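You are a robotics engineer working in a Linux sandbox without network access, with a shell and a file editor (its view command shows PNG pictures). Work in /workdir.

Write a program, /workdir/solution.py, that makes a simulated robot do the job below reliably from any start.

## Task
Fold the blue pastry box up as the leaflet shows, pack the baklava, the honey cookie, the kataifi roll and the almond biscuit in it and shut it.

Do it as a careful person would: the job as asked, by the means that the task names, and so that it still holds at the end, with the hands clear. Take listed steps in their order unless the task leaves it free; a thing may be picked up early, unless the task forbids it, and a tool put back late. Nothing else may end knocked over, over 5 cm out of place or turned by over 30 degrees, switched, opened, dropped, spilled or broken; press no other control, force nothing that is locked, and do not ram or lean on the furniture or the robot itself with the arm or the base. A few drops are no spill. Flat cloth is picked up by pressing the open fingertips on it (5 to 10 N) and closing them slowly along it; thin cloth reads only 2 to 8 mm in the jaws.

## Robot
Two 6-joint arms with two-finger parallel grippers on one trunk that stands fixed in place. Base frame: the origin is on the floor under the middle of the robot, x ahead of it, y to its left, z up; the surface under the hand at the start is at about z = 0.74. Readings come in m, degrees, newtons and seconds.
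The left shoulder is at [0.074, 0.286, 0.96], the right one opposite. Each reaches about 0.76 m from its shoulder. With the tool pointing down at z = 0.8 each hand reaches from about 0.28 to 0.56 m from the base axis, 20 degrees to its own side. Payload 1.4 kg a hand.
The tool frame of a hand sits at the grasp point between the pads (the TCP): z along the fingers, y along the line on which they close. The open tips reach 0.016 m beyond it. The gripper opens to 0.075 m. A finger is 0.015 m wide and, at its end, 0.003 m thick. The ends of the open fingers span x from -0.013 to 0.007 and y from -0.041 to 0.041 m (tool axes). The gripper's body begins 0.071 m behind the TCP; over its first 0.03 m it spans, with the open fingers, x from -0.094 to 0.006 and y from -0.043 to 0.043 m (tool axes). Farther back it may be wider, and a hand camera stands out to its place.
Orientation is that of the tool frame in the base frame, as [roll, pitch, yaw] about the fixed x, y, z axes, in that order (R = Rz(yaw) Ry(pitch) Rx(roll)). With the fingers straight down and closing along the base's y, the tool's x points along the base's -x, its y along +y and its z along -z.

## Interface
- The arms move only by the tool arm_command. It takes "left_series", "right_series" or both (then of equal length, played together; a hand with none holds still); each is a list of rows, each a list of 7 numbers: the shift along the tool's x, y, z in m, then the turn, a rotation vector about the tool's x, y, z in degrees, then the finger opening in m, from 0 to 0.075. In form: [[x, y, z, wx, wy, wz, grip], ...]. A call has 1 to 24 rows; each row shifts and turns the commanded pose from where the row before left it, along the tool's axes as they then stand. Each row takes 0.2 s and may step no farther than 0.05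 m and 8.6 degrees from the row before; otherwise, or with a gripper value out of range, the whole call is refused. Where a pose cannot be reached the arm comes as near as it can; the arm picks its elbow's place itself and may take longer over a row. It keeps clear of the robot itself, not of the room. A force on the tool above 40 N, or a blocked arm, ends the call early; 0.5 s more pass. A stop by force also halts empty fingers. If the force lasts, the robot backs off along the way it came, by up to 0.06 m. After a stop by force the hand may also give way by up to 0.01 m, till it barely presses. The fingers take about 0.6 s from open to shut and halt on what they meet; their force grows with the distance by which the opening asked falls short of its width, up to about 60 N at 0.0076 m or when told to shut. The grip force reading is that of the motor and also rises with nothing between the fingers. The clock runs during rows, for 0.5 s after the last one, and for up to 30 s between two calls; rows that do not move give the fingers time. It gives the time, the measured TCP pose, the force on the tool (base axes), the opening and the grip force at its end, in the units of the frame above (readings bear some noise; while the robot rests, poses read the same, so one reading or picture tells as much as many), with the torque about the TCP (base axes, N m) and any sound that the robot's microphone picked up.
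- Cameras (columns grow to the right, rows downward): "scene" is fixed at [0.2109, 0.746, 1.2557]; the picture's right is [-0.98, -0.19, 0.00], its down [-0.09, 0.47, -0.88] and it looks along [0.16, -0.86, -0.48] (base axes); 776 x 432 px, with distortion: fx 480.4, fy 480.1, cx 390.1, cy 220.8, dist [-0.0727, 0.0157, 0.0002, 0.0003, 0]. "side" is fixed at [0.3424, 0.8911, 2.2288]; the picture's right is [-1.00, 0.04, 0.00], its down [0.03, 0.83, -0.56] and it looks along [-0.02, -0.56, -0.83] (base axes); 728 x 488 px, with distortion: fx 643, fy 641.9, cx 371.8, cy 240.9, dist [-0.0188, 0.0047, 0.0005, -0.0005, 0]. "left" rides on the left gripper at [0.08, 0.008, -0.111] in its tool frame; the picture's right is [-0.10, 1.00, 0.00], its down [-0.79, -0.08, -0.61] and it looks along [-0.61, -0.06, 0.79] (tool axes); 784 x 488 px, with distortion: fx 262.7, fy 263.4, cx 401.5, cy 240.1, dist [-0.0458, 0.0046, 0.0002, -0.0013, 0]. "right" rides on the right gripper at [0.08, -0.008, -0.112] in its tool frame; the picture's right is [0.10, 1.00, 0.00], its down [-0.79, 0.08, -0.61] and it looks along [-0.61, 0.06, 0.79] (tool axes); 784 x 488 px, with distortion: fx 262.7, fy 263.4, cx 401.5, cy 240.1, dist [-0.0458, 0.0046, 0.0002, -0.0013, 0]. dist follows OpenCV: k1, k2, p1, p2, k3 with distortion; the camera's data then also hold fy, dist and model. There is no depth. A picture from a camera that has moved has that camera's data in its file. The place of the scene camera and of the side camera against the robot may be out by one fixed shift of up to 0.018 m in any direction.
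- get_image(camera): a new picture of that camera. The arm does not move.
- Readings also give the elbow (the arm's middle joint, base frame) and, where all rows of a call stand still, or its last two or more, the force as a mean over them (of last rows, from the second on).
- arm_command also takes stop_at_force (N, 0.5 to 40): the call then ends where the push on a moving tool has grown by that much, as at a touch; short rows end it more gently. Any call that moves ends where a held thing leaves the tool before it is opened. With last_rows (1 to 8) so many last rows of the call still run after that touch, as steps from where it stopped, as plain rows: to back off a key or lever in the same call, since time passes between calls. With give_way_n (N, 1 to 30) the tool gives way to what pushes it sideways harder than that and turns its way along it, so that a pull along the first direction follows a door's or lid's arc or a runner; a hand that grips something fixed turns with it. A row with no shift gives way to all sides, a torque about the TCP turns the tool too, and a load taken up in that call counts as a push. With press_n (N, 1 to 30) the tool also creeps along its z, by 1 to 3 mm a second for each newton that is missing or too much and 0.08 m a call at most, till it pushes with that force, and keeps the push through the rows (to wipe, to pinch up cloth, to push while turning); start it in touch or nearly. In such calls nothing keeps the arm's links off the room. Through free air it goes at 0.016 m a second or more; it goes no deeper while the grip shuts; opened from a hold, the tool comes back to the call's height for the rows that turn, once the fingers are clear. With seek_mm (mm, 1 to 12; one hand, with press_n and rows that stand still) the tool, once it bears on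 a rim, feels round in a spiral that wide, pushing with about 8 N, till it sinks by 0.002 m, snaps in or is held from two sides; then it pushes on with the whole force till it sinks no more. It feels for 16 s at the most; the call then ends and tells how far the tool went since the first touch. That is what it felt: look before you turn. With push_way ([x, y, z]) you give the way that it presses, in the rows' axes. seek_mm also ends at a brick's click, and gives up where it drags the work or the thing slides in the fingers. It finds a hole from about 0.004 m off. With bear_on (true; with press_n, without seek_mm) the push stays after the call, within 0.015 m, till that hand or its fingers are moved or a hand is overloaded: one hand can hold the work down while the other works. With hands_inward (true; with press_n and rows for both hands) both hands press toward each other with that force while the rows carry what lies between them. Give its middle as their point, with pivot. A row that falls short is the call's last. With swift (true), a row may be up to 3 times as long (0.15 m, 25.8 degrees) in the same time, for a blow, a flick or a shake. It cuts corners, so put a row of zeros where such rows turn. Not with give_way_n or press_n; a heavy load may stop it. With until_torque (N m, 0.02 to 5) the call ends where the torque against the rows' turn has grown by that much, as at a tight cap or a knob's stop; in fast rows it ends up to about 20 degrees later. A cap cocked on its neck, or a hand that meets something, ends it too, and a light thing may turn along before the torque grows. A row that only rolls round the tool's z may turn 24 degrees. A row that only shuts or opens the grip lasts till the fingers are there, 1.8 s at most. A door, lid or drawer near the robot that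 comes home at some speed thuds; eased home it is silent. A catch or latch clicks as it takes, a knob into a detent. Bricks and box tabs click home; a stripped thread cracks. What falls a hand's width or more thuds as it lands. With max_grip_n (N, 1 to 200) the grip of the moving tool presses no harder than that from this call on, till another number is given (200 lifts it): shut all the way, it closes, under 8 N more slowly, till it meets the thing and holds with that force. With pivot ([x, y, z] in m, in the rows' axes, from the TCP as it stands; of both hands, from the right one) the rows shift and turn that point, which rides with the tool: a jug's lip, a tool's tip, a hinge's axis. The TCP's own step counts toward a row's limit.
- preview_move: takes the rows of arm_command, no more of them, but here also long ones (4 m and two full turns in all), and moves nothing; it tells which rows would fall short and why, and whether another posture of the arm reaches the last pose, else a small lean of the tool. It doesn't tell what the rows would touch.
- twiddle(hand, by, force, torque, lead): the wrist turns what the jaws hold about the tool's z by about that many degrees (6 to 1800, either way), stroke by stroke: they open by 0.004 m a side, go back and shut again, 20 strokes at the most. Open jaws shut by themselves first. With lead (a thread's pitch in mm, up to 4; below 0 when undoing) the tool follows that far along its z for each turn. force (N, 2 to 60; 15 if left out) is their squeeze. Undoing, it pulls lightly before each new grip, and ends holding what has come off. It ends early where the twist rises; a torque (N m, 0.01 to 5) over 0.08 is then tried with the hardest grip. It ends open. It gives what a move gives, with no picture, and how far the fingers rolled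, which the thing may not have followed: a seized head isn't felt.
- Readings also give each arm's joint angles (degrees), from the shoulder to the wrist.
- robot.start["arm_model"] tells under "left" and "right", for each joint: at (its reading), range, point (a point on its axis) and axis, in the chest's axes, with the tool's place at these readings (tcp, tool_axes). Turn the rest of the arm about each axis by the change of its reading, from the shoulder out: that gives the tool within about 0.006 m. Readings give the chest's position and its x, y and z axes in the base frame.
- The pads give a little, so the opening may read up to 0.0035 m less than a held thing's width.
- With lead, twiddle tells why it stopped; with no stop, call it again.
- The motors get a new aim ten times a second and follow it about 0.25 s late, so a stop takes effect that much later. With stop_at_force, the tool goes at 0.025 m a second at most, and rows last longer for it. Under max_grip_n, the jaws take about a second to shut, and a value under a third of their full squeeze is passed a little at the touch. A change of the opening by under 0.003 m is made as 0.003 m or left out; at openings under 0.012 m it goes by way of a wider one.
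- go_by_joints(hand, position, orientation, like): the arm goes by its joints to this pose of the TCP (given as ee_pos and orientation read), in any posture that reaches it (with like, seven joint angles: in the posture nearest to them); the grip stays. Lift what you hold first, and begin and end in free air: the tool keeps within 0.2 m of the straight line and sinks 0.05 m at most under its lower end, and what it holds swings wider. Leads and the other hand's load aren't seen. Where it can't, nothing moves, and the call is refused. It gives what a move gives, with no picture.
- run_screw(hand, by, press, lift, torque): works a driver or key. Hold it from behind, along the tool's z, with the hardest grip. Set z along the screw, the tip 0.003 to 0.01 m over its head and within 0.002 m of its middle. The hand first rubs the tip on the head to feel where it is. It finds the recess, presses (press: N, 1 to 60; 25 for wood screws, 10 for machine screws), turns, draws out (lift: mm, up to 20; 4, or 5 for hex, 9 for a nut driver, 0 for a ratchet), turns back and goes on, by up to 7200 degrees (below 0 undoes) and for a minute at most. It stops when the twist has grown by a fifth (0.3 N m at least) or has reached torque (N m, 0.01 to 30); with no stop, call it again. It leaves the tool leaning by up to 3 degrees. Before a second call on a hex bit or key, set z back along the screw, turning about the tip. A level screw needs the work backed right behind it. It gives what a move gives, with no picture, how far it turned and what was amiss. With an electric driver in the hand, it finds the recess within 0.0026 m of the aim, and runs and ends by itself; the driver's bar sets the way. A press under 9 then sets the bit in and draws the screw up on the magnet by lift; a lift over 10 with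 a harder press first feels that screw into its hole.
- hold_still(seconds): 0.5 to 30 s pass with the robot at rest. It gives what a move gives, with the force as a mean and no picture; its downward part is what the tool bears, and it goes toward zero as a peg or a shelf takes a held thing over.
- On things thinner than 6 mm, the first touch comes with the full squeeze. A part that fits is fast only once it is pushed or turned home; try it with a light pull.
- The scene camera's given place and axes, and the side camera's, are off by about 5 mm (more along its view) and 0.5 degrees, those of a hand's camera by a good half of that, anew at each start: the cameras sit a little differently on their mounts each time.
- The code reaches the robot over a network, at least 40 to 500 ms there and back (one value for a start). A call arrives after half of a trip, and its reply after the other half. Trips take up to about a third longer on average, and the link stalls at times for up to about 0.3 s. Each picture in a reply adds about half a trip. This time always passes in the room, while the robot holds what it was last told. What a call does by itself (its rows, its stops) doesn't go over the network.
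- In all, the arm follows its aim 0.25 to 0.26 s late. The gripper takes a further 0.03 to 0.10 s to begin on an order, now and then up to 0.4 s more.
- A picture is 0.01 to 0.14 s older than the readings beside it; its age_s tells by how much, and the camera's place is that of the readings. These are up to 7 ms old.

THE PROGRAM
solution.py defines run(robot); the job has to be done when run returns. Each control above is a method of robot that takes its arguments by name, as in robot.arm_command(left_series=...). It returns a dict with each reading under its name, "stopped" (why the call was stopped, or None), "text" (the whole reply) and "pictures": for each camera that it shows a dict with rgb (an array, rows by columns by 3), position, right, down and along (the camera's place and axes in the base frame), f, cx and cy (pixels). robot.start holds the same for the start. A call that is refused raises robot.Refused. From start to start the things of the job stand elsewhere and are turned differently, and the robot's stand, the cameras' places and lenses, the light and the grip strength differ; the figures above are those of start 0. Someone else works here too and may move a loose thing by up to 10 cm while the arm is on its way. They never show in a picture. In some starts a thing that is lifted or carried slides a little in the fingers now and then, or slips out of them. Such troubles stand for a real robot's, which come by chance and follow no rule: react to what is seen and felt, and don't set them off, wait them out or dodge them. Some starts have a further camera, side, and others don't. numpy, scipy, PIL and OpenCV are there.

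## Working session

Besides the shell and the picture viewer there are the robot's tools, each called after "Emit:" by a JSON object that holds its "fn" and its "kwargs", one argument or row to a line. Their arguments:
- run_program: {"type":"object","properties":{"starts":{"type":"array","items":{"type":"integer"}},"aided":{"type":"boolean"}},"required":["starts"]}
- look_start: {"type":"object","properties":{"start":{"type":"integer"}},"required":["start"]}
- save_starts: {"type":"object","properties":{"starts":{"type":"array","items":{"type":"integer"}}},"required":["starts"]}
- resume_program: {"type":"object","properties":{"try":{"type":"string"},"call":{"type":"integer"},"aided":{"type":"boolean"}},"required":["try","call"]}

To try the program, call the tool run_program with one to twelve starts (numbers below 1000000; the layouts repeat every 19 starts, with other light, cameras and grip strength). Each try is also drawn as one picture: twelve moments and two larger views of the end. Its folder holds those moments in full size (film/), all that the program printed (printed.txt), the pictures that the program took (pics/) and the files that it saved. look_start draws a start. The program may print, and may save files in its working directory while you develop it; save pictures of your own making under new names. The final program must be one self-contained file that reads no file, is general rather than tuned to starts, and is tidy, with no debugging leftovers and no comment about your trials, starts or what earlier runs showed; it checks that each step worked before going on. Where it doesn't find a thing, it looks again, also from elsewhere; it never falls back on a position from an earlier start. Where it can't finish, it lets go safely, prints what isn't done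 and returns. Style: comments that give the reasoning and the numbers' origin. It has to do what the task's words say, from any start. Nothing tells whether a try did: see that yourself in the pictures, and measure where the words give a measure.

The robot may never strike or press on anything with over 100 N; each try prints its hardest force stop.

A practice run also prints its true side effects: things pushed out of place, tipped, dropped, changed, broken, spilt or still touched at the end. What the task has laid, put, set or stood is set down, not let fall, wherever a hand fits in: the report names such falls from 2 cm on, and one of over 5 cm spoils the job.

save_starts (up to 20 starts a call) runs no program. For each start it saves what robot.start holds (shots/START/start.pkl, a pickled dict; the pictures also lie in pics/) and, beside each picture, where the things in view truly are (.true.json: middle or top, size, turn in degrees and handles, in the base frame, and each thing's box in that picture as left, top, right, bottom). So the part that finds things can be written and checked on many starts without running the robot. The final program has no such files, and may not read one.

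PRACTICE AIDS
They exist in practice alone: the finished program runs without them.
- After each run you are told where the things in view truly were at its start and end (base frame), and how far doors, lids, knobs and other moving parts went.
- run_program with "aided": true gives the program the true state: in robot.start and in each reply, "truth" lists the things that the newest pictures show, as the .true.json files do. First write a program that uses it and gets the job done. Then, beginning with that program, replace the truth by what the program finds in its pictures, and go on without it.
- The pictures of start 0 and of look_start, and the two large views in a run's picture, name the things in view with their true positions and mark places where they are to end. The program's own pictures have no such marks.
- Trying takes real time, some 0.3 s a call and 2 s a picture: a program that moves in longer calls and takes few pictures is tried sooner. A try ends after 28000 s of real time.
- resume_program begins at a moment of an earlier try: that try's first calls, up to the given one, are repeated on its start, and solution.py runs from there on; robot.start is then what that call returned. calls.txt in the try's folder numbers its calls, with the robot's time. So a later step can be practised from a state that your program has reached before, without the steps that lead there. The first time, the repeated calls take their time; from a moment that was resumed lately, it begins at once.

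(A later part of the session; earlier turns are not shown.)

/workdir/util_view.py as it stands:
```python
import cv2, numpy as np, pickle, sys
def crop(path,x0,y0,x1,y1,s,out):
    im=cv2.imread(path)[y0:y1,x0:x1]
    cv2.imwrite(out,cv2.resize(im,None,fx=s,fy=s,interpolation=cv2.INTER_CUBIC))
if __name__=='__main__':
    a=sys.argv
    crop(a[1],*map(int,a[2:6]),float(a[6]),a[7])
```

View /workdir/v/a.png

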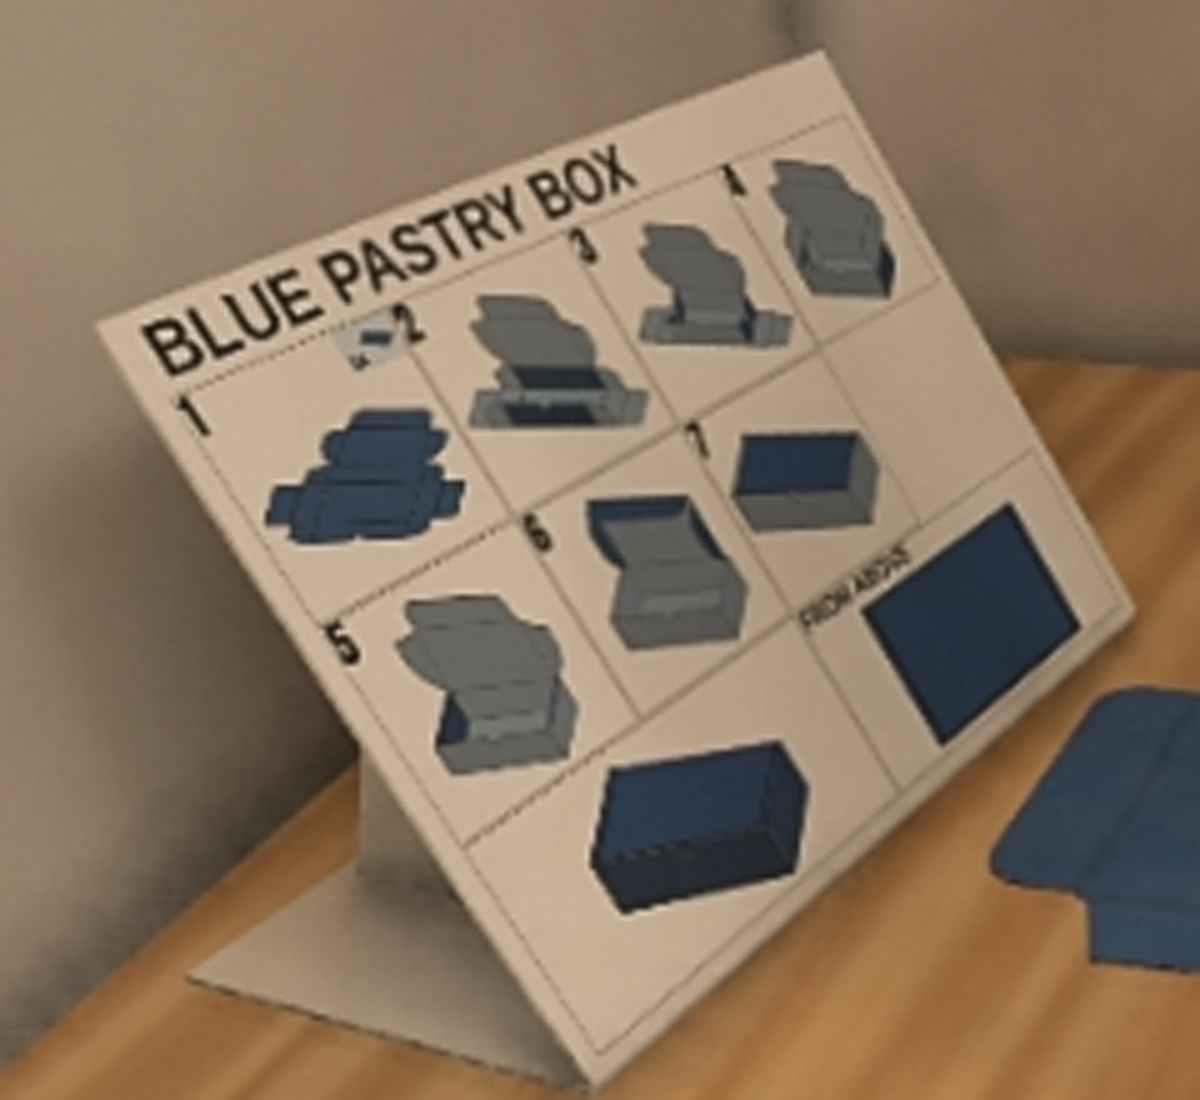

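```bash
cd /workdir; python3 - <<'E'
import cv2,numpy as np
for c in ['scene','side']:
    ims=[cv2.imread(f'shots/{s}/pics/000_{c}.png') for s in range(19)]
    print([i.shape for i in ims])
    ims=[cv2.putText(cv2.resize(i,(500,300)),str(s),(5,25),0,0.9,(0,255,255),2) for s,i in enumerate(ims)]
    ims.append(ims[0]*0)
    cv2.imwrite(f'v/all_{c}.png',np.vstack([np.hstack(ims[i:i+4]) for i in range(0,20,4)]))
E
```

```text
[(432, 776, 3), (432, 776, 3), (432, 776, 3), (432, 776, 3), (432, 776, 3), (432, 776, 3), (432, 776, 3), (432, 776, 3), (432, 776, 3), (432, 776, 3), (432, 776, 3), (432, 776, 3), (432, 776, 3), (432, 776, 3), (432, 776, 3), (432, 776, 3), (432, 776, 3), (432, 776, 3), (432, 776, 3)]
[(488, 728, 3), (488, 728, 3), (488, 728, 3), (488, 728, 3), (488, 728, 3), (488, 728, 3), (488, 728, 3), (488, 728, 3), (488, 728, 3), (488, 728, 3), (488, 728, 3), (488, 728, 3), (488, 728, 3), (488, 728, 3), (488, 728, 3), (488, 728, 3), (488, 728, 3), (488, 728, 3), (488, 728, 3)]
```

View /workdir/v/all_scene.png

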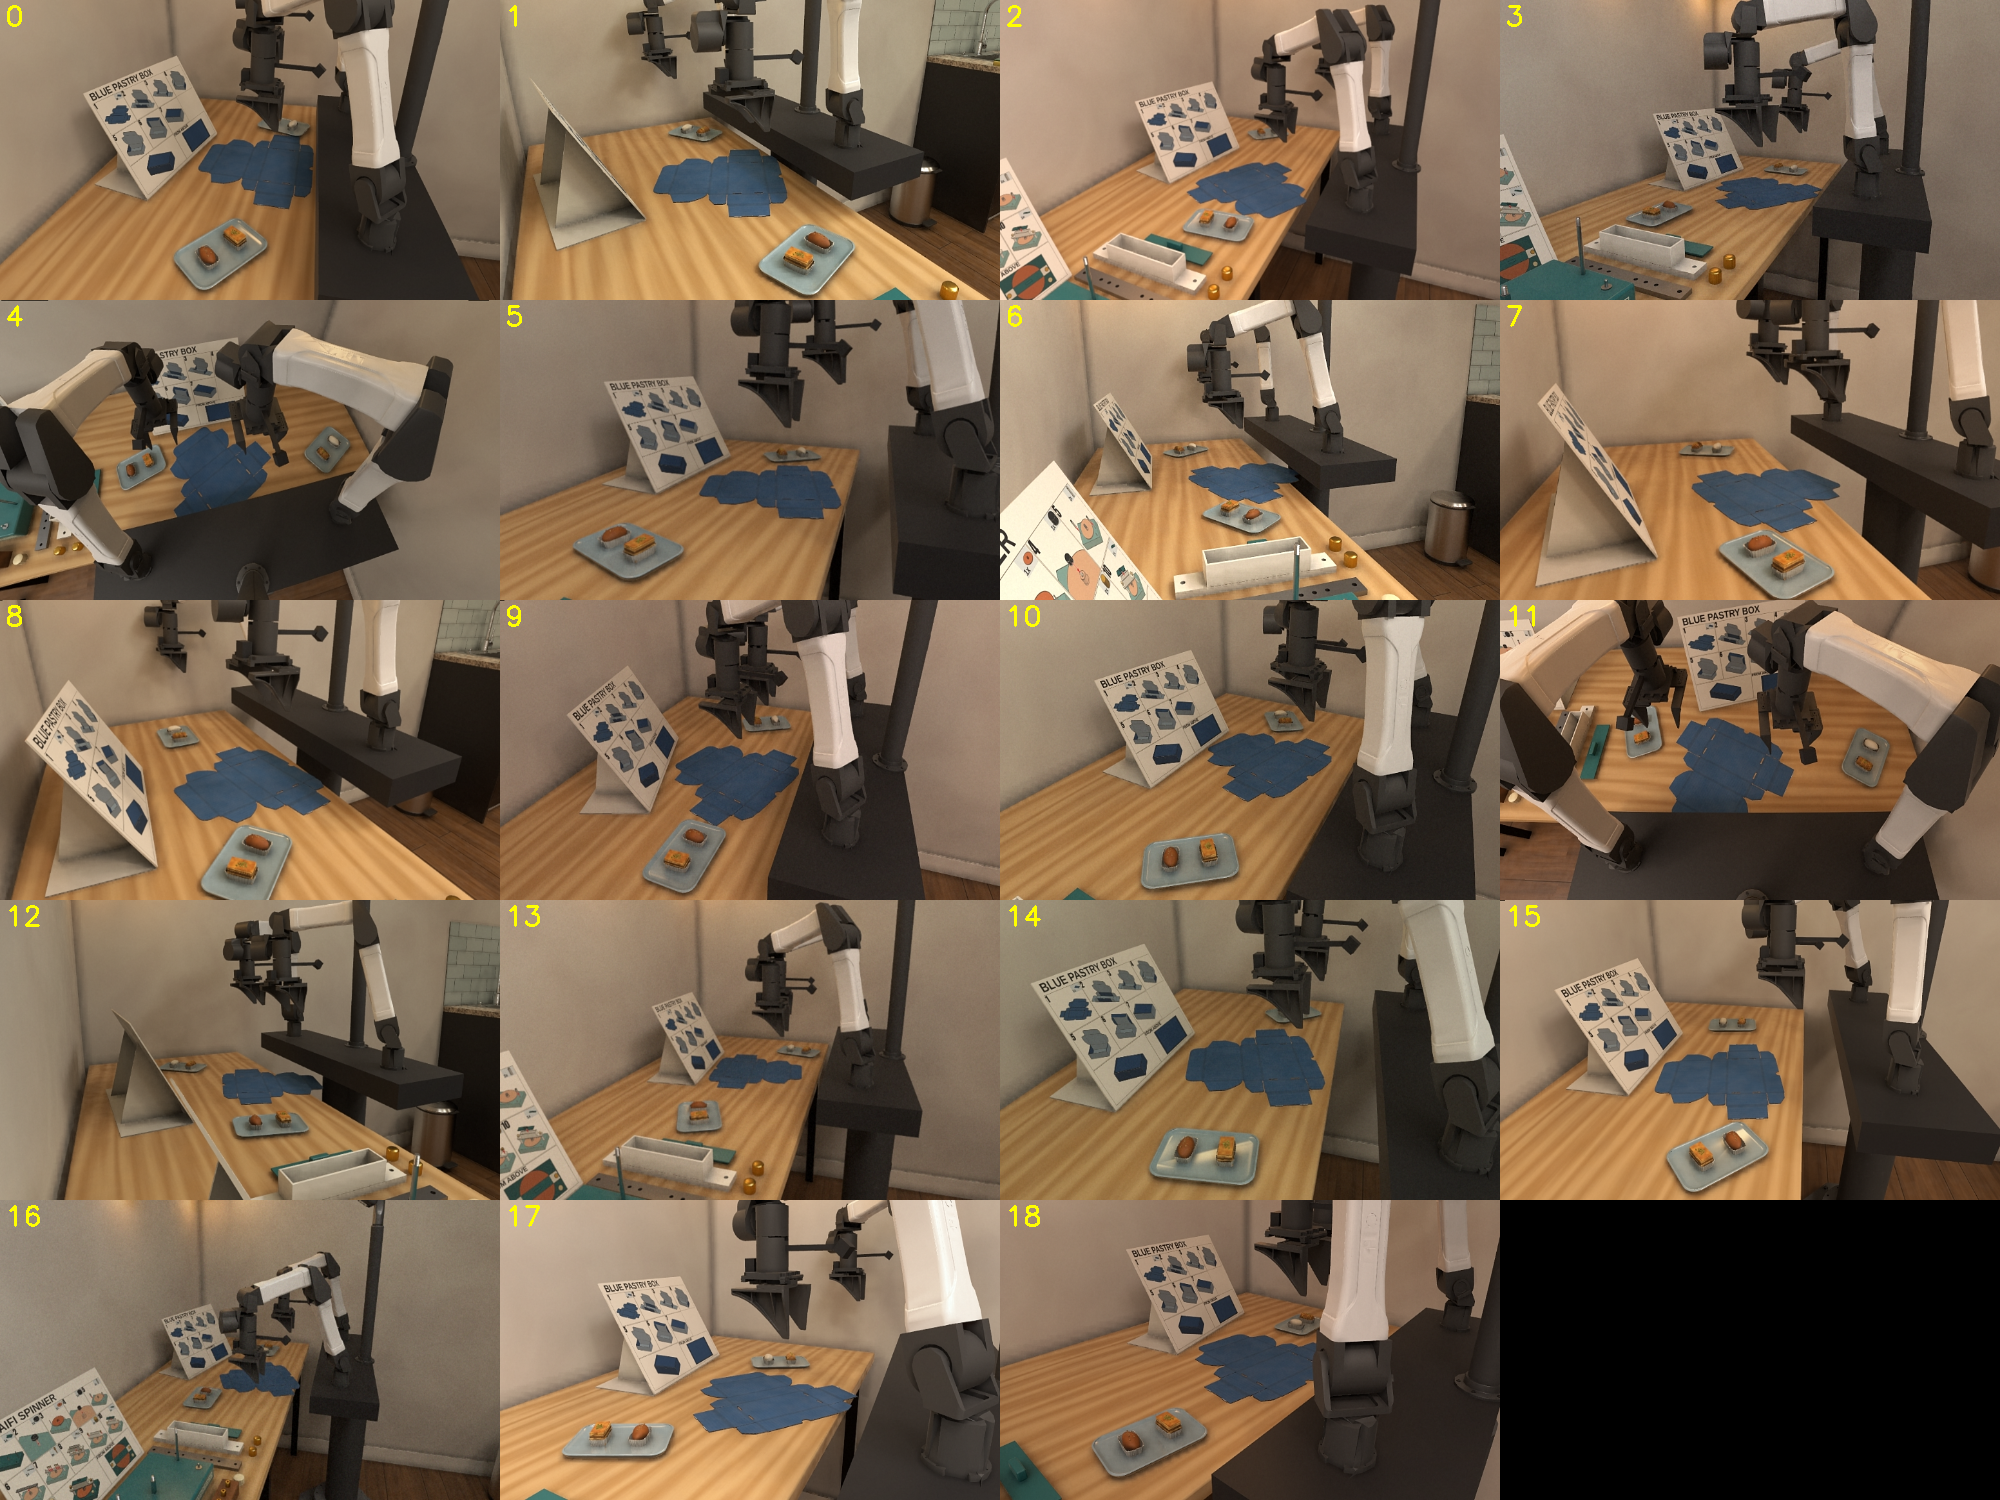

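View /workdir/v/all_side.png

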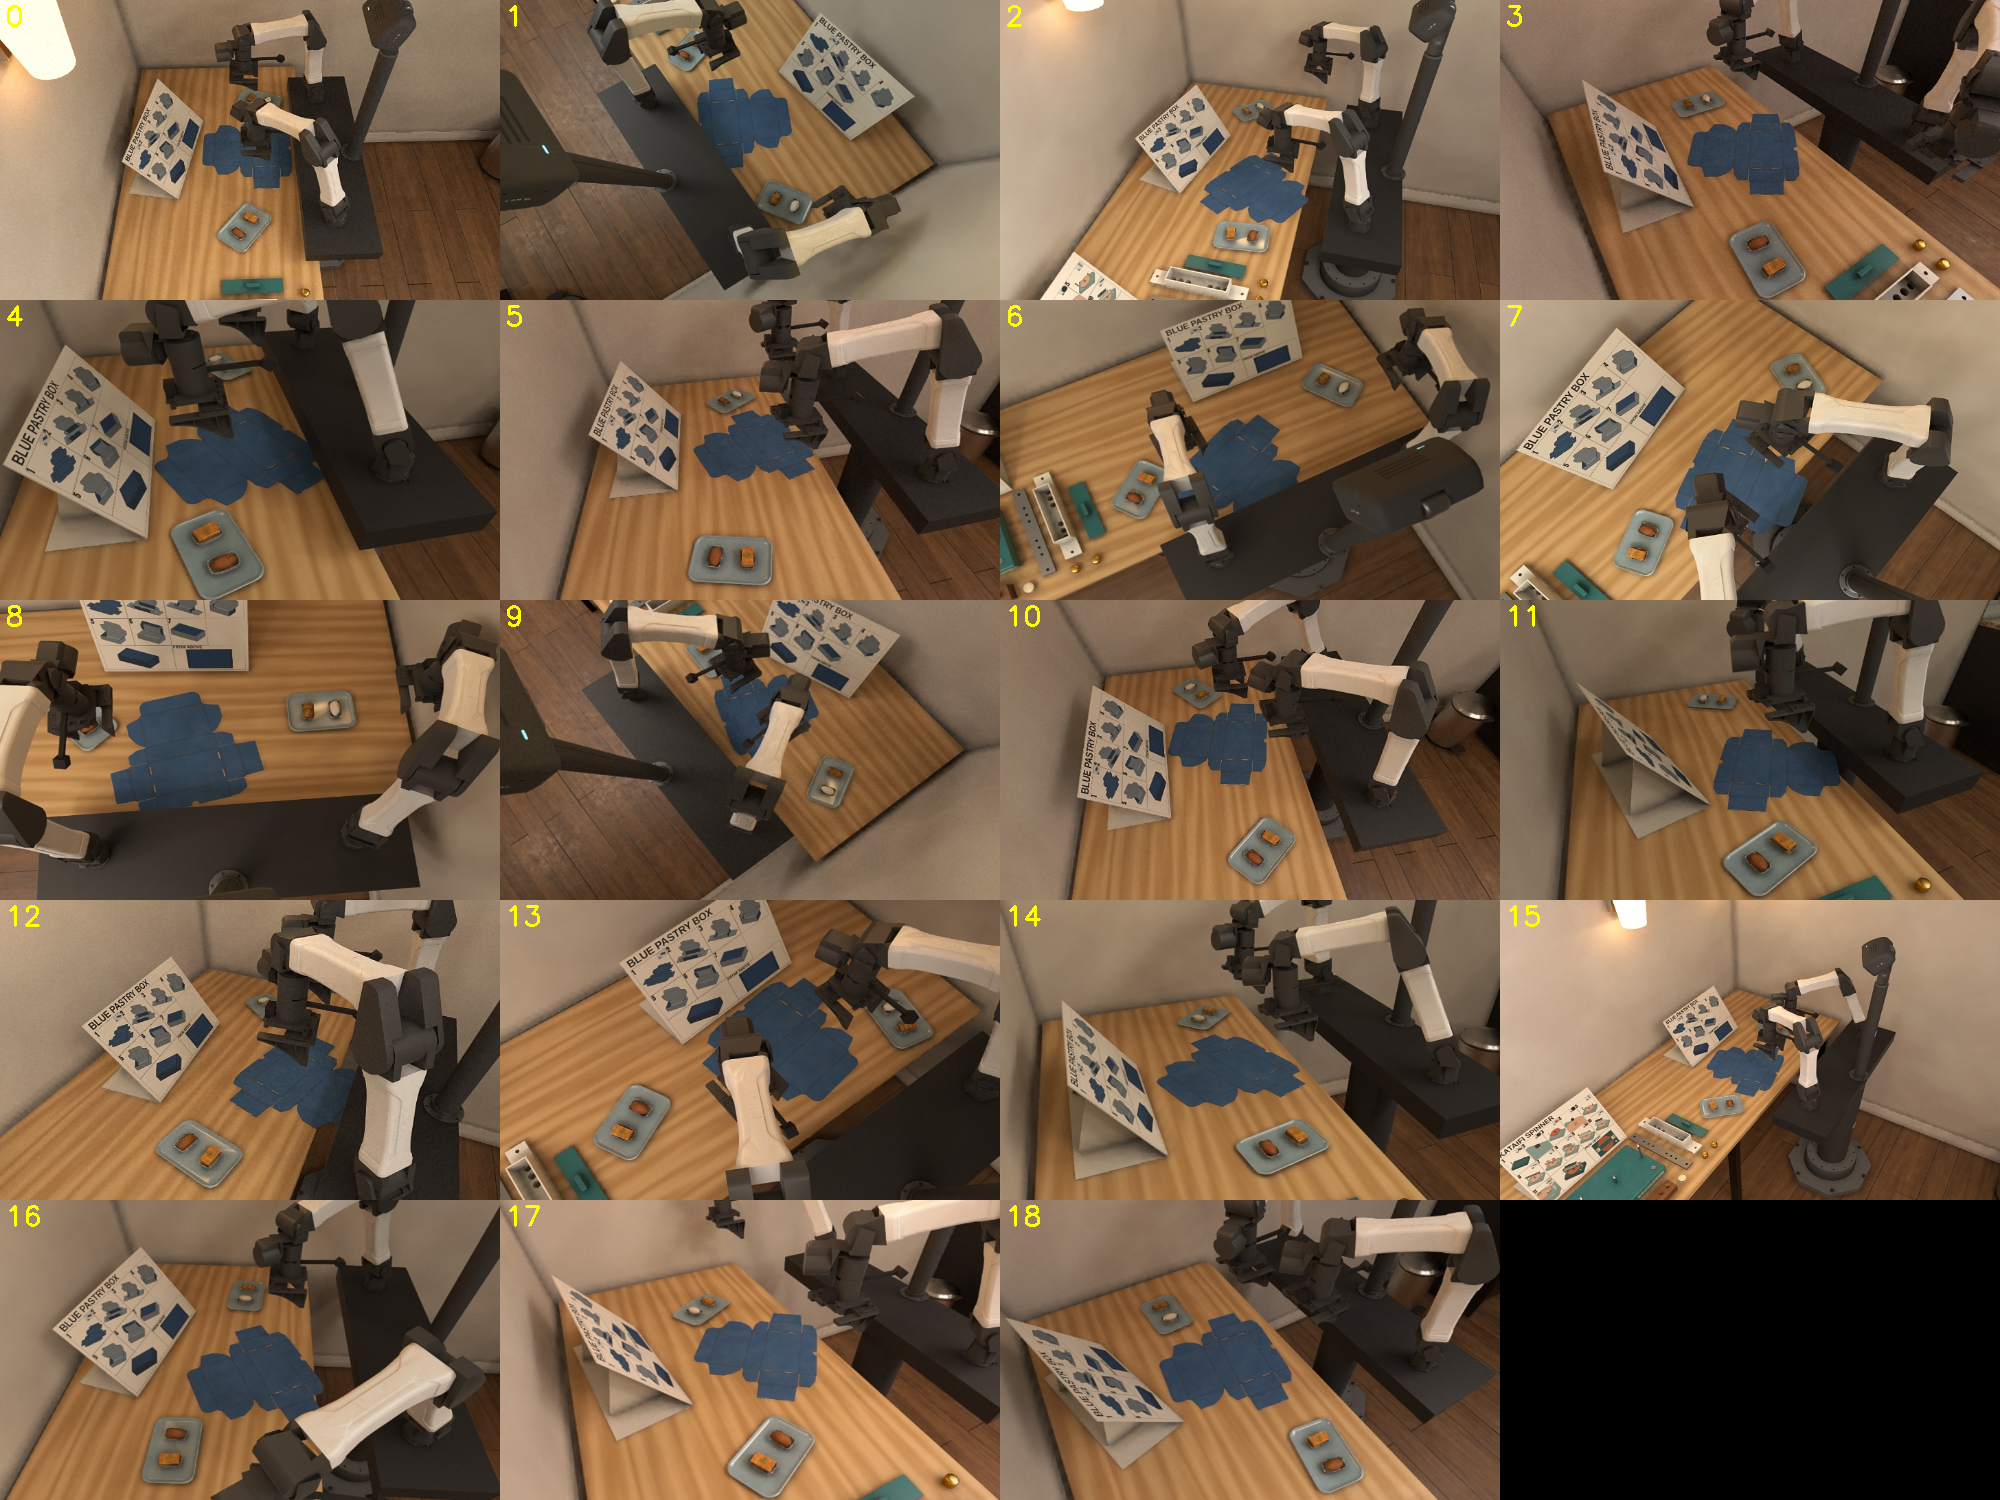

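```bash
cd /workdir; python3 - <<'E'
import json,pickle,numpy as np,collections
D=collections.defaultdict(list)
for s in range(19):
    t=json.load(open(f'/workdir/shots/{s}/pics/000_scene.true.json'))['things']
    b=t[0]; c=np.array(b['centre']); a=np.radians(b['yaw'])
    R=np.array([[np.cos(a),-np.sin(a),0],[np.sin(a),np.cos(a),0],[0,0,1]])
    print(s,[x['name'].replace('blue pastry box ','') for x in t if 'moves' in x])
    for x in t:
        if 'moves' in x and 'blue' in x['name']:
            D[x['name']].append(np.r_[R.T@(np.array(x['centre'])-c),R.T@(np.array(x['pivot'])-c),R.T@np.array(x['axis']), R.T@(np.array(x.get('handles',[c])[0])-c),x['now'],x['shut_open']])
        if 'inside' in x['name']: D[x['name']].append(np.r_[R.T@(np.array(x['top'])-c),x['size']])
np.set_printoptions(precision=4,suppress=True,linewidth=200)
for k,v in D.items(): print(k,len(v),np.mean(v,0))
E
```

```text
0 ['left wall top', 'left outer wall', 'left inner wall', 'left front ear', 'left back ear', 'left lid wing', 'front wall', 'back wall', 'right wall top', 'right outer wall']
1 ['left inner wall', 'left wall top', 'left outer wall', 'left front ear', 'left back ear', 'front wall', 'left lid wing', 'back wall']
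2 ['lid', 'tuck flap', 'left lid wing', 'back wall', 'left back ear', 'right lid wing', 'right back ear', 'left outer wall', 'left wall top', 'left inner wall']
3 ['right inner wall', 'right back ear', 'right wall top', 'right outer wall', 'right lid wing', 'right front ear', 'back wall', 'lid']
4 ['left lid wing', 'left back ear', 'lid', 'back wall', 'tuck flap', 'left outer wall', 'left wall top', 'right front ear', 'left inner wall']
5 ['left inner wall', 'left wall top', 'left outer wall', 'left back ear', 'left front ear', 'left lid wing', 'front wall', 'right front ear', 'right outer wall', 'right wall top']
6 ['right front ear', 'right outer wall', 'right wall top', 'right inner wall', 'front wall', 'right back ear', 'back wall', 'right lid wing', 'lid']
7 ['right lid wing', 'right back ear', 'left lid wing', 'lid', 'right wall top', 'right outer wall', 'right inner wall', 'left back ear', 'tuck flap', 'back wall']
8 ['left back ear', 'left lid wing', 'left wall top', 'left outer wall', 'left inner wall', 'back wall', 'lid', 'left front ear']
9 ['right outer wall', 'right wall top', 'right inner wall', 'right back ear', 'left front ear', 'left outer wall', 'front wall', 'left wall top', 'right front ear', 'left inner wall']
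10 ['right outer wall', 'right front ear', 'right wall top', 'right inner wall', 'right back ear', 'front wall', 'back wall', 'left front ear', 'right lid wing', 'lid']
11 ['right back ear', 'left inner wall', 'left wall top', 'right lid wing', 'left outer wall', 'left back ear', 'right outer wall', 'right wall top', 'back wall', 'right inner wall']
12 ['right lid wing', 'right back ear', 'left back ear', 'left outer wall', 'left wall top', 'left inner wall', 'back wall', 'left lid wing', 'left front ear', 'right outer wall']
13 ['left lid wing', 'lid', 'tuck flap', 'left back ear', 'right lid wing', 'back wall', 'right back ear', 'left outer wall', 'right inner wall']
14 ['left inner wall', 'left wall top', 'right front ear', 'left outer wall', 'front wall', 'left front ear', 'left back ear', 'right outer wall', 'right wall top', 'right inner wall']
15 ['right front ear', 'left front ear', 'right wall top', 'right inner wall', 'right outer wall', 'front wall', 'left outer wall', 'left wall top', 'left inner wall', 'right back ear']
16 ['right front ear', 'front wall', 'right outer wall', 'right wall top', 'right inner wall', 'right back ear']
17 ['left front ear', 'front wall', 'left outer wall', 'left wall top', 'left inner wall', 'right front ear', 'left back ear', 'back wall', 'right outer wall']
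18 ['right front ear', 'right outer wall', 'front wall', 'right wall top', 'left front ear', 'right inner wall', 'right back ear', 'left outer wall', 'left wall top', 'back wall']
blue pastry box inside 19 [0.0002 0.0041 0.001  0.162  0.081 ]
blue pastry box left wall top 13 [-0.1532  0.0001  0.     -0.1508  0.0002  0.      0.0004  0.9995  0.      0.      0.      0.      0.     90.      0.    ]
blue pastry box left outer wall 14 [-0.1258  0.      0.     -0.1005 -0.      0.      0.0009  0.9996  0.      0.      0.      0.      0.     90.      0.    ]
blue pastry box left inner wall 12 [-0.18   -0.      0.     -0.1555  0.0001  0.     -0.0002  0.9996  0.     -0.1968  0.0001  0.      0.     90.      0.    ]
blue pastry box left front ear 11 [-0.1215 -0.0767  0.     -0.0982 -0.0788  0.      0.0021  0.9994  0.     -0.1398 -0.0728  0.      0.     90.      0.    ]
blue pastry box left back ear 12 [-0.1214  0.0771  0.     -0.0982  0.079   0.      0.0016  0.9995  0.     -0.1398  0.0732  0.      0.     90.      0.    ]
blue pastry box left lid wing 9 [-0.1105  0.158   0.     -0.0922  0.1551  0.      0.0016  1.0004  0.     -0.1262  0.1696  0.      0.     90.      0.    ]
blue pastry box front wall 11 [ 0.0002 -0.0781  0.     -0.0001 -0.0533  0.     -0.9991  0.0034  0.      0.      0.      0.      0.     90.      0.    ]
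blue pastry box back wall 14 [ 0.0002  0.0785  0.      0.0001  0.0536  0.      0.9989 -0.0031  0.      0.      0.      0.      0.     90.      0.    ]
blue pastry box right wall top 12 [ 0.1534 -0.0001  0.      0.1508 -0.0001  0.     -0.0022 -0.9994  0.      0.      0.      0.      0.     90.      0.    ]
blue pastry box right outer wall 14 [ 0.1261 -0.0001  0.      0.1011  0.      0.     -0.0024 -0.9994  0.      0.      0.      0.      0.     90.      0.    ]
blue pastry box lid 8 [ 0.0002  0.1558  0.      0.0001  0.1034  0.      0.9991 -0.0018  0.      0.      0.      0.      0.     90.      0.    ]
blue pastry box tuck flap 4 [ 0.0007  0.23    0.      0.0003  0.2079  0.      1.0009 -0.0012  0.      0.0004  0.244   0.      0.     90.      0.    ]
blue pastry box right lid wing 8 [ 0.1111  0.1579  0.      0.0927  0.155   0.     -0.0021 -0.9998  0.      0.1269  0.1695  0.      0.     90.      0.    ]
blue pastry box right back ear 12 [ 0.1218  0.0769  0.      0.0985  0.0789  0.     -0.0017 -0.9999  0.      0.1399  0.073   0.      0.     90.      0.    ]
blue pastry box right inner wall 11 [ 0.1801 -0.0001  0.      0.1556  0.      0.     -0.0025 -0.9992  0.      0.1971 -0.0001  0.      0.     90.      0.    ]
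blue pastry box right front ear 11 [ 0.1214 -0.0771  0.      0.0983 -0.0792  0.     -0.0027 -0.9988  0.      0.1399 -0.0731  0.      0.     90.      0.    ]
```

```bash
cd /workdir; python3 util_view.py shots/5/pics/000_scene.png 330 0 620 200 5 v/a.png;python3 util_view.py shots/4/pics/000_side.png 140 0 460 260 4 v/b.png
```

```text
(no output)
```

View /workdir/v/a.png

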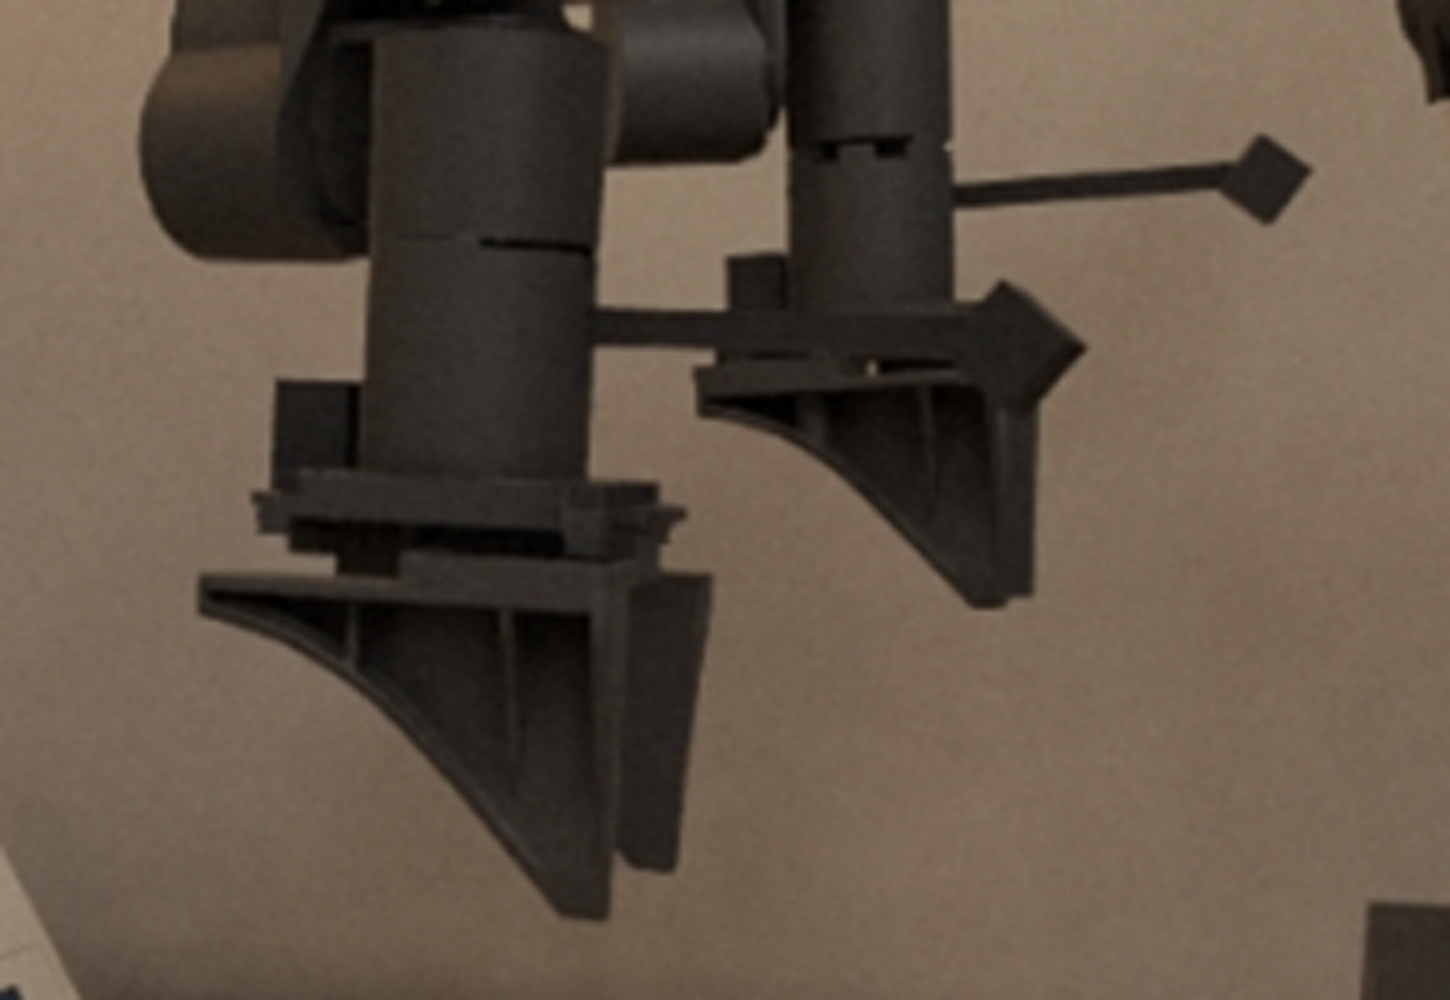

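```bash
mkdir -p /workdir/dev; cd /workdir/dev; cat > base0.py <<'E'
import numpy as np, cv2, pickle, time
from scipy.spatial.transform import Rotation as Rot
np.set_printoptions(precision=4,suppress=True,linewidth=200)
def rot(axis,deg):
    a={'x':[1,0,0],'y':[0,1,0],'z':[0,0,1]}[axis] if isinstance(axis,str) else axis
    return Rot.from_rotvec(np.radians(deg)*np.array(a,float)/np.linalg.norm(a)).as_matrix()
DOWN=np.diag([-1.,1,-1])
class Dev:
    def __init__(s,robot):
        s.r=robot; s.last=robot.start; s.log=[]
        s.cmd={h:s.meas(h) for h in ('left','right')}
        s.grip={h:s.last[h+'_gripper_width'] for h in ('left','right')}
    def meas(s,h):
        return np.array(s.last[h+'_ee_pos']),Rot.from_euler('xyz',s.last[h+'_orientation'],degrees=True).as_matrix()
    def rows(s,h,p,R,g=None,step=0.03,turn=7,n=None):
        p0,R0=s.cmd[h]; g=s.grip[h] if g is None else g
        rv=Rot.from_matrix(R0.T@R).as_rotvec()
        n=n or max(1,int(np.ceil(max(np.linalg.norm(p-p0)/step,np.degrees(np.linalg.norm(rv))/turn))))
        out=[];Rc=R0
        for i in range(n):
            out.append([*map(float,Rc.T@(p-p0)/n),*map(float,np.degrees(rv)/n),float(g)])
            Rc=Rc@Rot.from_rotvec(rv/n).as_matrix()
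        return out
    def go(s,h,p,R=None,g=None,step=0.03,turn=7,n=None,**kw):
        p=np.array(p,float); R=s.cmd[h][1] if R is None else R
        rows=s.rows(h,p,R,g,step,turn,n)
        for i in range(0,len(rows),24):
            s.last=s.r.arm_command(**{h+'_series':rows[i:i+24]},**kw)
            if s.last['stopped']: break
        s.cmd[h]=(p,R)
        if g is not None: s.grip[h]=g
        s.show(h); return s.last
    def show(s,h):
        p,R=s.meas(h); pc,Rc=s.cmd[h]
        print(h,'t',s.last['clock'],'cmd',pc,'err mm',np.round((p-pc)*1e3,1),'deg',np.round(Rot.from_matrix(R@Rc.T).as_rotvec(degrees=True),1),'F',s.last[h+'_contact_force'],'q',s.last[h+'_joint angles'],'w',s.last[h+'_gripper_width'],s.last['stopped'])
    def snap(s,*cams,tag=''):
        for c in cams:
            r=s.r.get_image(camera=c)
            s.log.append((tag,c,r,s.last))
    def save(s):
        pickle.dump(s.log,open('log.pkl','wb'))
E
cat > e1.py <<'E'
def run(robot):
    import os
    print(os.getcwd(), os.listdir('.'), [m for m in dir(robot) if not m.startswith('_')])
    d=Dev(robot)
    r=d.go('left',[0.3,0.25,0.98],DOWN)
    print(r['text']); print(list(r.keys()), list(r['pictures']))
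    r=d.go('right',[0.28,-0.1,0.95],DOWN@rot('y',0))
    for p,a in [([0.28,-0.1,0.93],30),([0.3,-0.1,0.88],35),([0.42,-0.1,0.88],35),([0.3,0.0,0.84],35),([0.3,-0.22,0.84],35)]:
        d.go('right',p,rot('y',a)@DOWN)
        d.snap('right',tag='blank')
    print(d.log[-1][2]['text'],list(d.log[-1][2].keys()))
    d.go('right',[0.3,-0.1,0.98],DOWN)
    d.go('right',[0.36,-0.1,0.98],rot('y',-20)@DOWN); d.snap('right',tag='leaf')
    print(robot.preview_move(right_series=[[0,0,-0.3,0,0,0,0.05],[0,0,-0.5,0,0,0,0.05]])['text'])
    d.save()
E
cat base0.py e1.py > ../solution.py
```

```text
(no output)
```

Emit:
{"fn": "run_program", "kwargs": {
  "starts": [0],
  "aided": true
}}

```text
start 0: the program ran to its end; ended at 15 s after 16 calls; force stops 0; side effects: none; picture: runs/002_start0/film.png
truly, at the start (base frame, m): blue pastry box middle [0.27, -0.106, 0.741], turned -91.0 degrees; baklava middle [0.339, 0.242, 0.759], turned -33.0 degrees; blue pastry box inside top [0.274, -0.107, 0.742], turned -91.0 degrees; honey cookie middle [0.385, 0.302, 0.759], turned -40.0 degrees; kataifi roll middle [0.322, -0.395, 0.76], turned 66.0 degrees; almond biscuit middle [0.25, -0.37, 0.76], turned 73.0 degrees; blue pastry box left wall top middle [0.273, 0.047, 0.741], turned to -0.0 degrees (shut 90.0, open 0.0); blue pastry box left outer wall middle [0.273, 0.019, 0.741], turned to -0.0 degrees (shut 90.0, open 0.0); blue pastry box left inner wall middle [0.274, 0.074, 0.741], turned to -0.0 degrees (shut 90.0, open 0.0); blue pastry box left front ear middle [0.196, 0.017, 0.741], turned to 0.0 degrees (shut 90.0, open 0.0); blue pastry box left back ear middle [0.35, 0.014, 0.741], turned to -0.0 degrees (shut 90.0, open 0.0); blue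 pastry box left lid wing middle [0.43, 0.001, 0.741], turned to -0.0 degrees (shut 90.0, open 0.0); blue pastry box front wall middle [0.192, -0.105, 0.741], turned to 0.0 degrees (shut 90.0, open 0.0); blue pastry box back wall middle [0.349, -0.108, 0.741], turned to -0.0 degrees (shut 90.0, open 0.0); blue pastry box right wall top middle [0.268, -0.26, 0.741], turned to -0.0 degrees (shut 90.0, open 0.0); blue pastry box right outer wall middle [0.268, -0.232, 0.741], turned to -0.0 degrees (shut 90.0, open 0.0)
truly, at the end (base frame, m): blue pastry box middle [0.27, -0.106, 0.741], turned -91.0 degrees; baklava middle [0.339, 0.242, 0.759], turned -33.0 degrees; blue pastry box inside top [0.274, -0.107, 0.742], turned -91.0 degrees; honey cookie middle [0.385, 0.302, 0.759], turned -40.0 degrees; kataifi roll middle [0.322, -0.395, 0.76], turned 66.0 degrees; almond biscuit middle [0.25, -0.37, 0.76], turned 73.0 degrees; blue pastry box front wall middle [0.192, -0.105, 0.741], turned to 0.0 degrees (shut 90.0, open 0.0); oblong sweet dish middle [0.362, 0.272, 0.745], turned -37.0 degrees; blue pastry box back wall middle [0.349, -0.108, 0.741], turned to -0.0 degrees (shut 90.0, open 0.0); blue pastry box right outer wall middle [0.268, -0.232, 0.741], turned to -0.0 degrees (shut 90.0, open 0.0); blue pastry box left outer wall middle [0.273, 0.019, 0.741], turned to -0.0 degrees (shut 90.0, open 0.0); blue pastry box right front ear middle [0.191, -0.227, 0.741], turned to -0.0 degrees (shut 90.0, open 0.0); blue pastry box left front ear middle [0.196, 0.017, 0.741], turned to 0.0 degrees (shut 90.0, open 0.0); blue pastry box right wall top middle [0.268, -0.26, 0.741], turned to -0.0 degrees (shut 90.0, open 0.0); blue pastry box left wall top middle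 [0.273, 0.047, 0.741], turned to -0.0 degrees (shut 90.0, open 0.0); blue pastry box right back ear middle [0.345, -0.229, 0.741], turned to -0.0 degrees (shut 90.0, open 0.0)
truly, parts that move: blue pastry box left wall top turns from 90 (shut) to 0 (open) degrees: -0 at the start, -0 to -0 on the way, -0 at the end; blue pastry box left outer wall turns from 90 (shut) to 0 (open) degrees: -0 at the start, -0 to -0 on the way, -0 at the end; blue pastry box left inner wall turns from 90 (shut) to 0 (open) degrees: -0 at the start, -0 to -0 on the way, -0 at the end; blue pastry box left front ear turns from 90 (shut) to 0 (open) degrees: 0 at the start, 0 to 0 on the way, 0 at the end; blue pastry box left back ear turns from 90 (shut) to 0 (open) degrees: -0 at the start, -0 to -0 on the way, -0 at the end; blue pastry box left lid wing turns from 90 (shut) to 0 (open) degrees: -0 at the start, -0 to -0 on the way, -0 at the end; blue pastry box front wall turns from 90 (shut) to 0 (open) degrees: 0 at the start, 0 to 0 on the way, 0 at the end; blue pastry box back wall turns from 90 (shut) to 0 (open) degrees: -0 at the start, -0 to -0 on the way, -0 at the end
01.0, 75.1, 90.5, 10.2]
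left_elbow: [0.097, 0.293, 1.223]
right_ee_pos: [0.3039, -0.2509, 1.0243]
right_orientation: [179.4, 0.3, -179.9]
right_contact_force: [-0.8, -0.8, 0.7]
right_ft_torque: [-0.01, -0.02, -0.01]
right_gripper_width: 0.075
right_gripper_force: 0.1
right_joint angles: [9.4, 4.7, 0.0, 89.5, 85.4, 89.5, 9.3]
right_elbow: [0.101, -0.293, 1.223]
left joints allow a turn about the tool's z of: [130.0, -110.0]
chest position: [0.0001, -0.0, 0.96]
chest axes: [[1.0, 0.0, 0.0], [0.0, 1.0, 0.0], [0.0, 0.0, 1.0]]
['stopped', 'text', 'clock', 'left_ee_pos', 'left_orientation', 'left_contact_force', 'left_ft_torque', 'left_gripper_width', 'left_gripper_force', 'left_joint angles', 'left_elbow', 'right_ee_pos', 'right_orientation', 'right_contact_force', 'right_ft_torque', 'right_gripper_width', 'right_gripper_force', 'right_joint angles', 'right_elbow', "left joints allow a turn about the tool's z of", 'chest position', 'chest axes', 'truth', 'pictures'] []
right t 4.0 cmd [ 0.28 -0.1   0.95] err mm [-1.6 -1.2  3.3] deg [1.1 0.  0.3] F [-0.1, -0.8, 1.6] q [36.7, 12.1, 0.0, 97.2, 70.0, 89.1, 36.4] w 0.075 None
right t 5.5 cmd [ 0.28 -0.1   0.93] err mm [-2.6 -1.8 -0.3] deg [-0.  -4.2 -0.1] F [-3.5, -2.0, -0.8] q [31.0, 33.5, 0.0, 82.0, 86.9, 77.0, 28.5] w 0.075 None
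right t 6.6 cmd [ 0.3  -0.1   0.88] err mm [-1.9 -1.7  3.9] deg [-0.2 -3.9  0.3] F [-3.7, -1.8, -0.3] q [28.9, 45.3, 0.0, 76.1, 86.6, 75.9, 25.1] w 0.075 None
right t 7.5 cmd [ 0.42 -0.1   0.88] err mm [-110.6   -0.8    1. ] deg [ 0.2 -4.2 -0.1] F [0.0, 1.4, 0.4] q [28.1, 47.5, 0.0, 72.8, 87.4, 75.9, 24.6] w 0.075 None
right t 9.4 cmd [0.3  0.   0.84] err mm [-105.5   -1.1   -7.3] deg [-0.1 -3.5 -0. ] F [1.1, 1.2, -0.5] q [49.1, 44.6, 0.0, 89.5, 67.8, 66.7, 44.6] w 0.075 None
right t 11.6 cmd [ 0.3  -0.22  0.84] err mm [-108.2    2.    -6.2] deg [ 0.2 -2.6 -0.6] F [2.3, 1.3, -1.5] q [17.3, 25.9, 0.0, 124.6, 60.6, 80.4, 15.0] w 0.075 None
taken ['stopped', 'text', 'taken', 'truth', 'pictures']
right t 13.8 cmd [ 0.3  -0.1   0.98] err mm [-117.5   -1.1  -10.7] deg [ 0.2 -2.5  0. ] F [-1.1, -0.4, -3.0] q [51.3, -4.3, 0.0, 110.8, 71.8, 91.9, 51.2] w 0.075 None
right t 15.0 cmd [ 0.36 -0.1   0.98] err mm [-117.2   -0.4   -2.3] deg [ 0.4 -2.7 -0.5] F [0.2, 0.8, 0.9] q [51.2, -8.0, 0.0, 112.2, 61.0, 107.4, 49.5] w 0.075 None
right hand would fall short: row 1, 2 (row 1: joint 4 at its end (1 is at the shoulder); short by 0.186 m and 0.0 degrees; no clear posture reaches the last pose from here)
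```

```bash
cd /workdir/runs/002_start0; ls . pics film; cat calls.txt | head -30; head -20 printed.txt
```

```text
.:
calls.txt
film
film.png
log.pkl
pics
printed.txt
solution.py

film:
00_0s.png
01_0s.png
02_6s.png
03_6s.png
04_6s.png
05_6s.png
06_12s.png
07_12s.png
08_12s.png
09_12s.png
10_15s.png
11_15s.png

pics:
000_left.json
000_left.png
000_right.json
000_right.png
000_scene.json
000_scene.png
000_side.json
000_side.png
005_right.json
005_right.png
007_right.json
007_right.png
009_right.json
009_right.png
011_right.json
011_right.png
014_right.json
014_right.png
017_right.json
017_right.png
1 2.2 s arm_command
2 4.0 s arm_command
3 5.5 s arm_command
4 5.6 s get_image
5 6.6 s arm_command
6 6.7 s get_image
7 7.5 s arm_command
8 7.5 s get_image
9 9.4 s arm_command
10 9.4 s get_image
11 11.6 s arm_command
12 11.7 s get_image
13 13.8 s arm_command
14 15.0 s arm_command
15 15.1 s get_image
16 15.2 s preview_move
/workdir/runs/002_start0 ['.link', 'solution.py', 'printed.txt', 'pics'] ['Refused', 'start']
left t 2.2 cmd [0.3  0.25 0.98] err mm [ 2.   0.  -1.6] deg [ 0.5 -0.2  0. ] F [2.2, -1.2, 0.1] q [10.2, 3.8, 0.0, 101.0, 75.1, 90.5, 10.2] w 0.075 None
clock: 2.2
left_ee_pos: [0.302, 0.25, 0.9784]
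left_orientation: [179.5, 0.2, 180.0]
left_contact_force: [2.2, -1.2, 0.1]
left_ft_torque: [0.04, -0.08, 0.0]
left_gripper_width: 0.075
left_gripper_force: 0.1
left_joint angles: [10.2, 3.8, 0.0, 101.0, 75.1, 90.5, 10.2]
left_elbow: [0.097, 0.293, 1.223]
right_ee_pos: [0.3039, -0.2509, 1.0243]
right_orientation: [179.4, 0.3, -179.9]
right_contact_force: [-0.8, -0.8, 0.7]
right_ft_torque: [-0.01, -0.02, -0.01]
right_gripper_width: 0.075
right_gripper_force: 0.1
right_joint angles: [9.4, 4.7, 0.0, 89.5, 85.4, 89.5, 9.3]
right_elbow: [0.101, -0.293, 1.223]
left joints allow a turn about the tool's z of: [130.0, -110.0]
```

View /workdir/runs/002_start0/film.png

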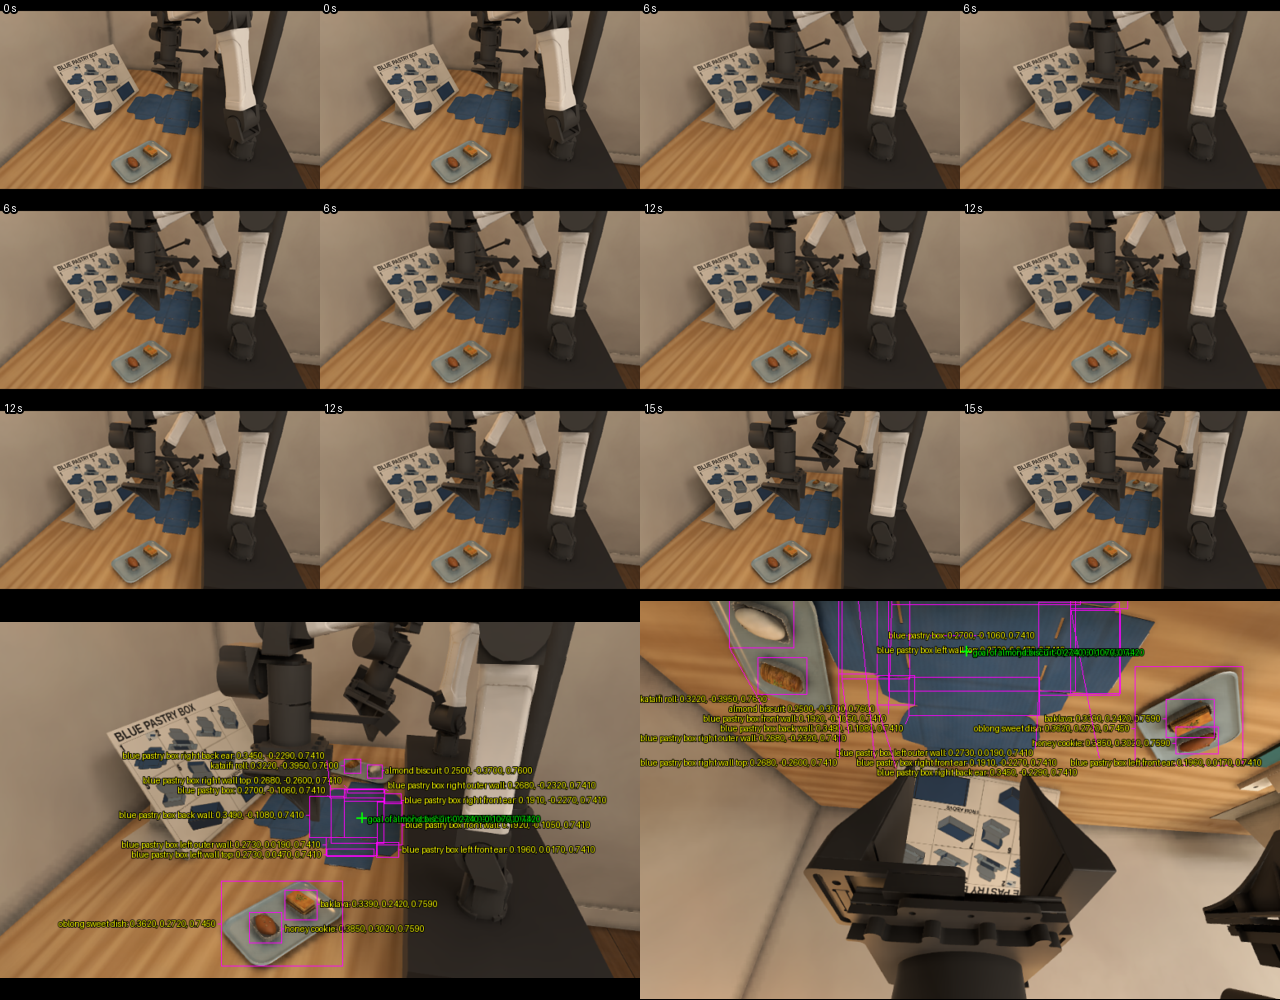

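```bash
cd /workdir; python3 util_view.py runs/002_start0/pics/007_right.png 0 0 784 488 2 v/a.png
```

```text
(no output)
```

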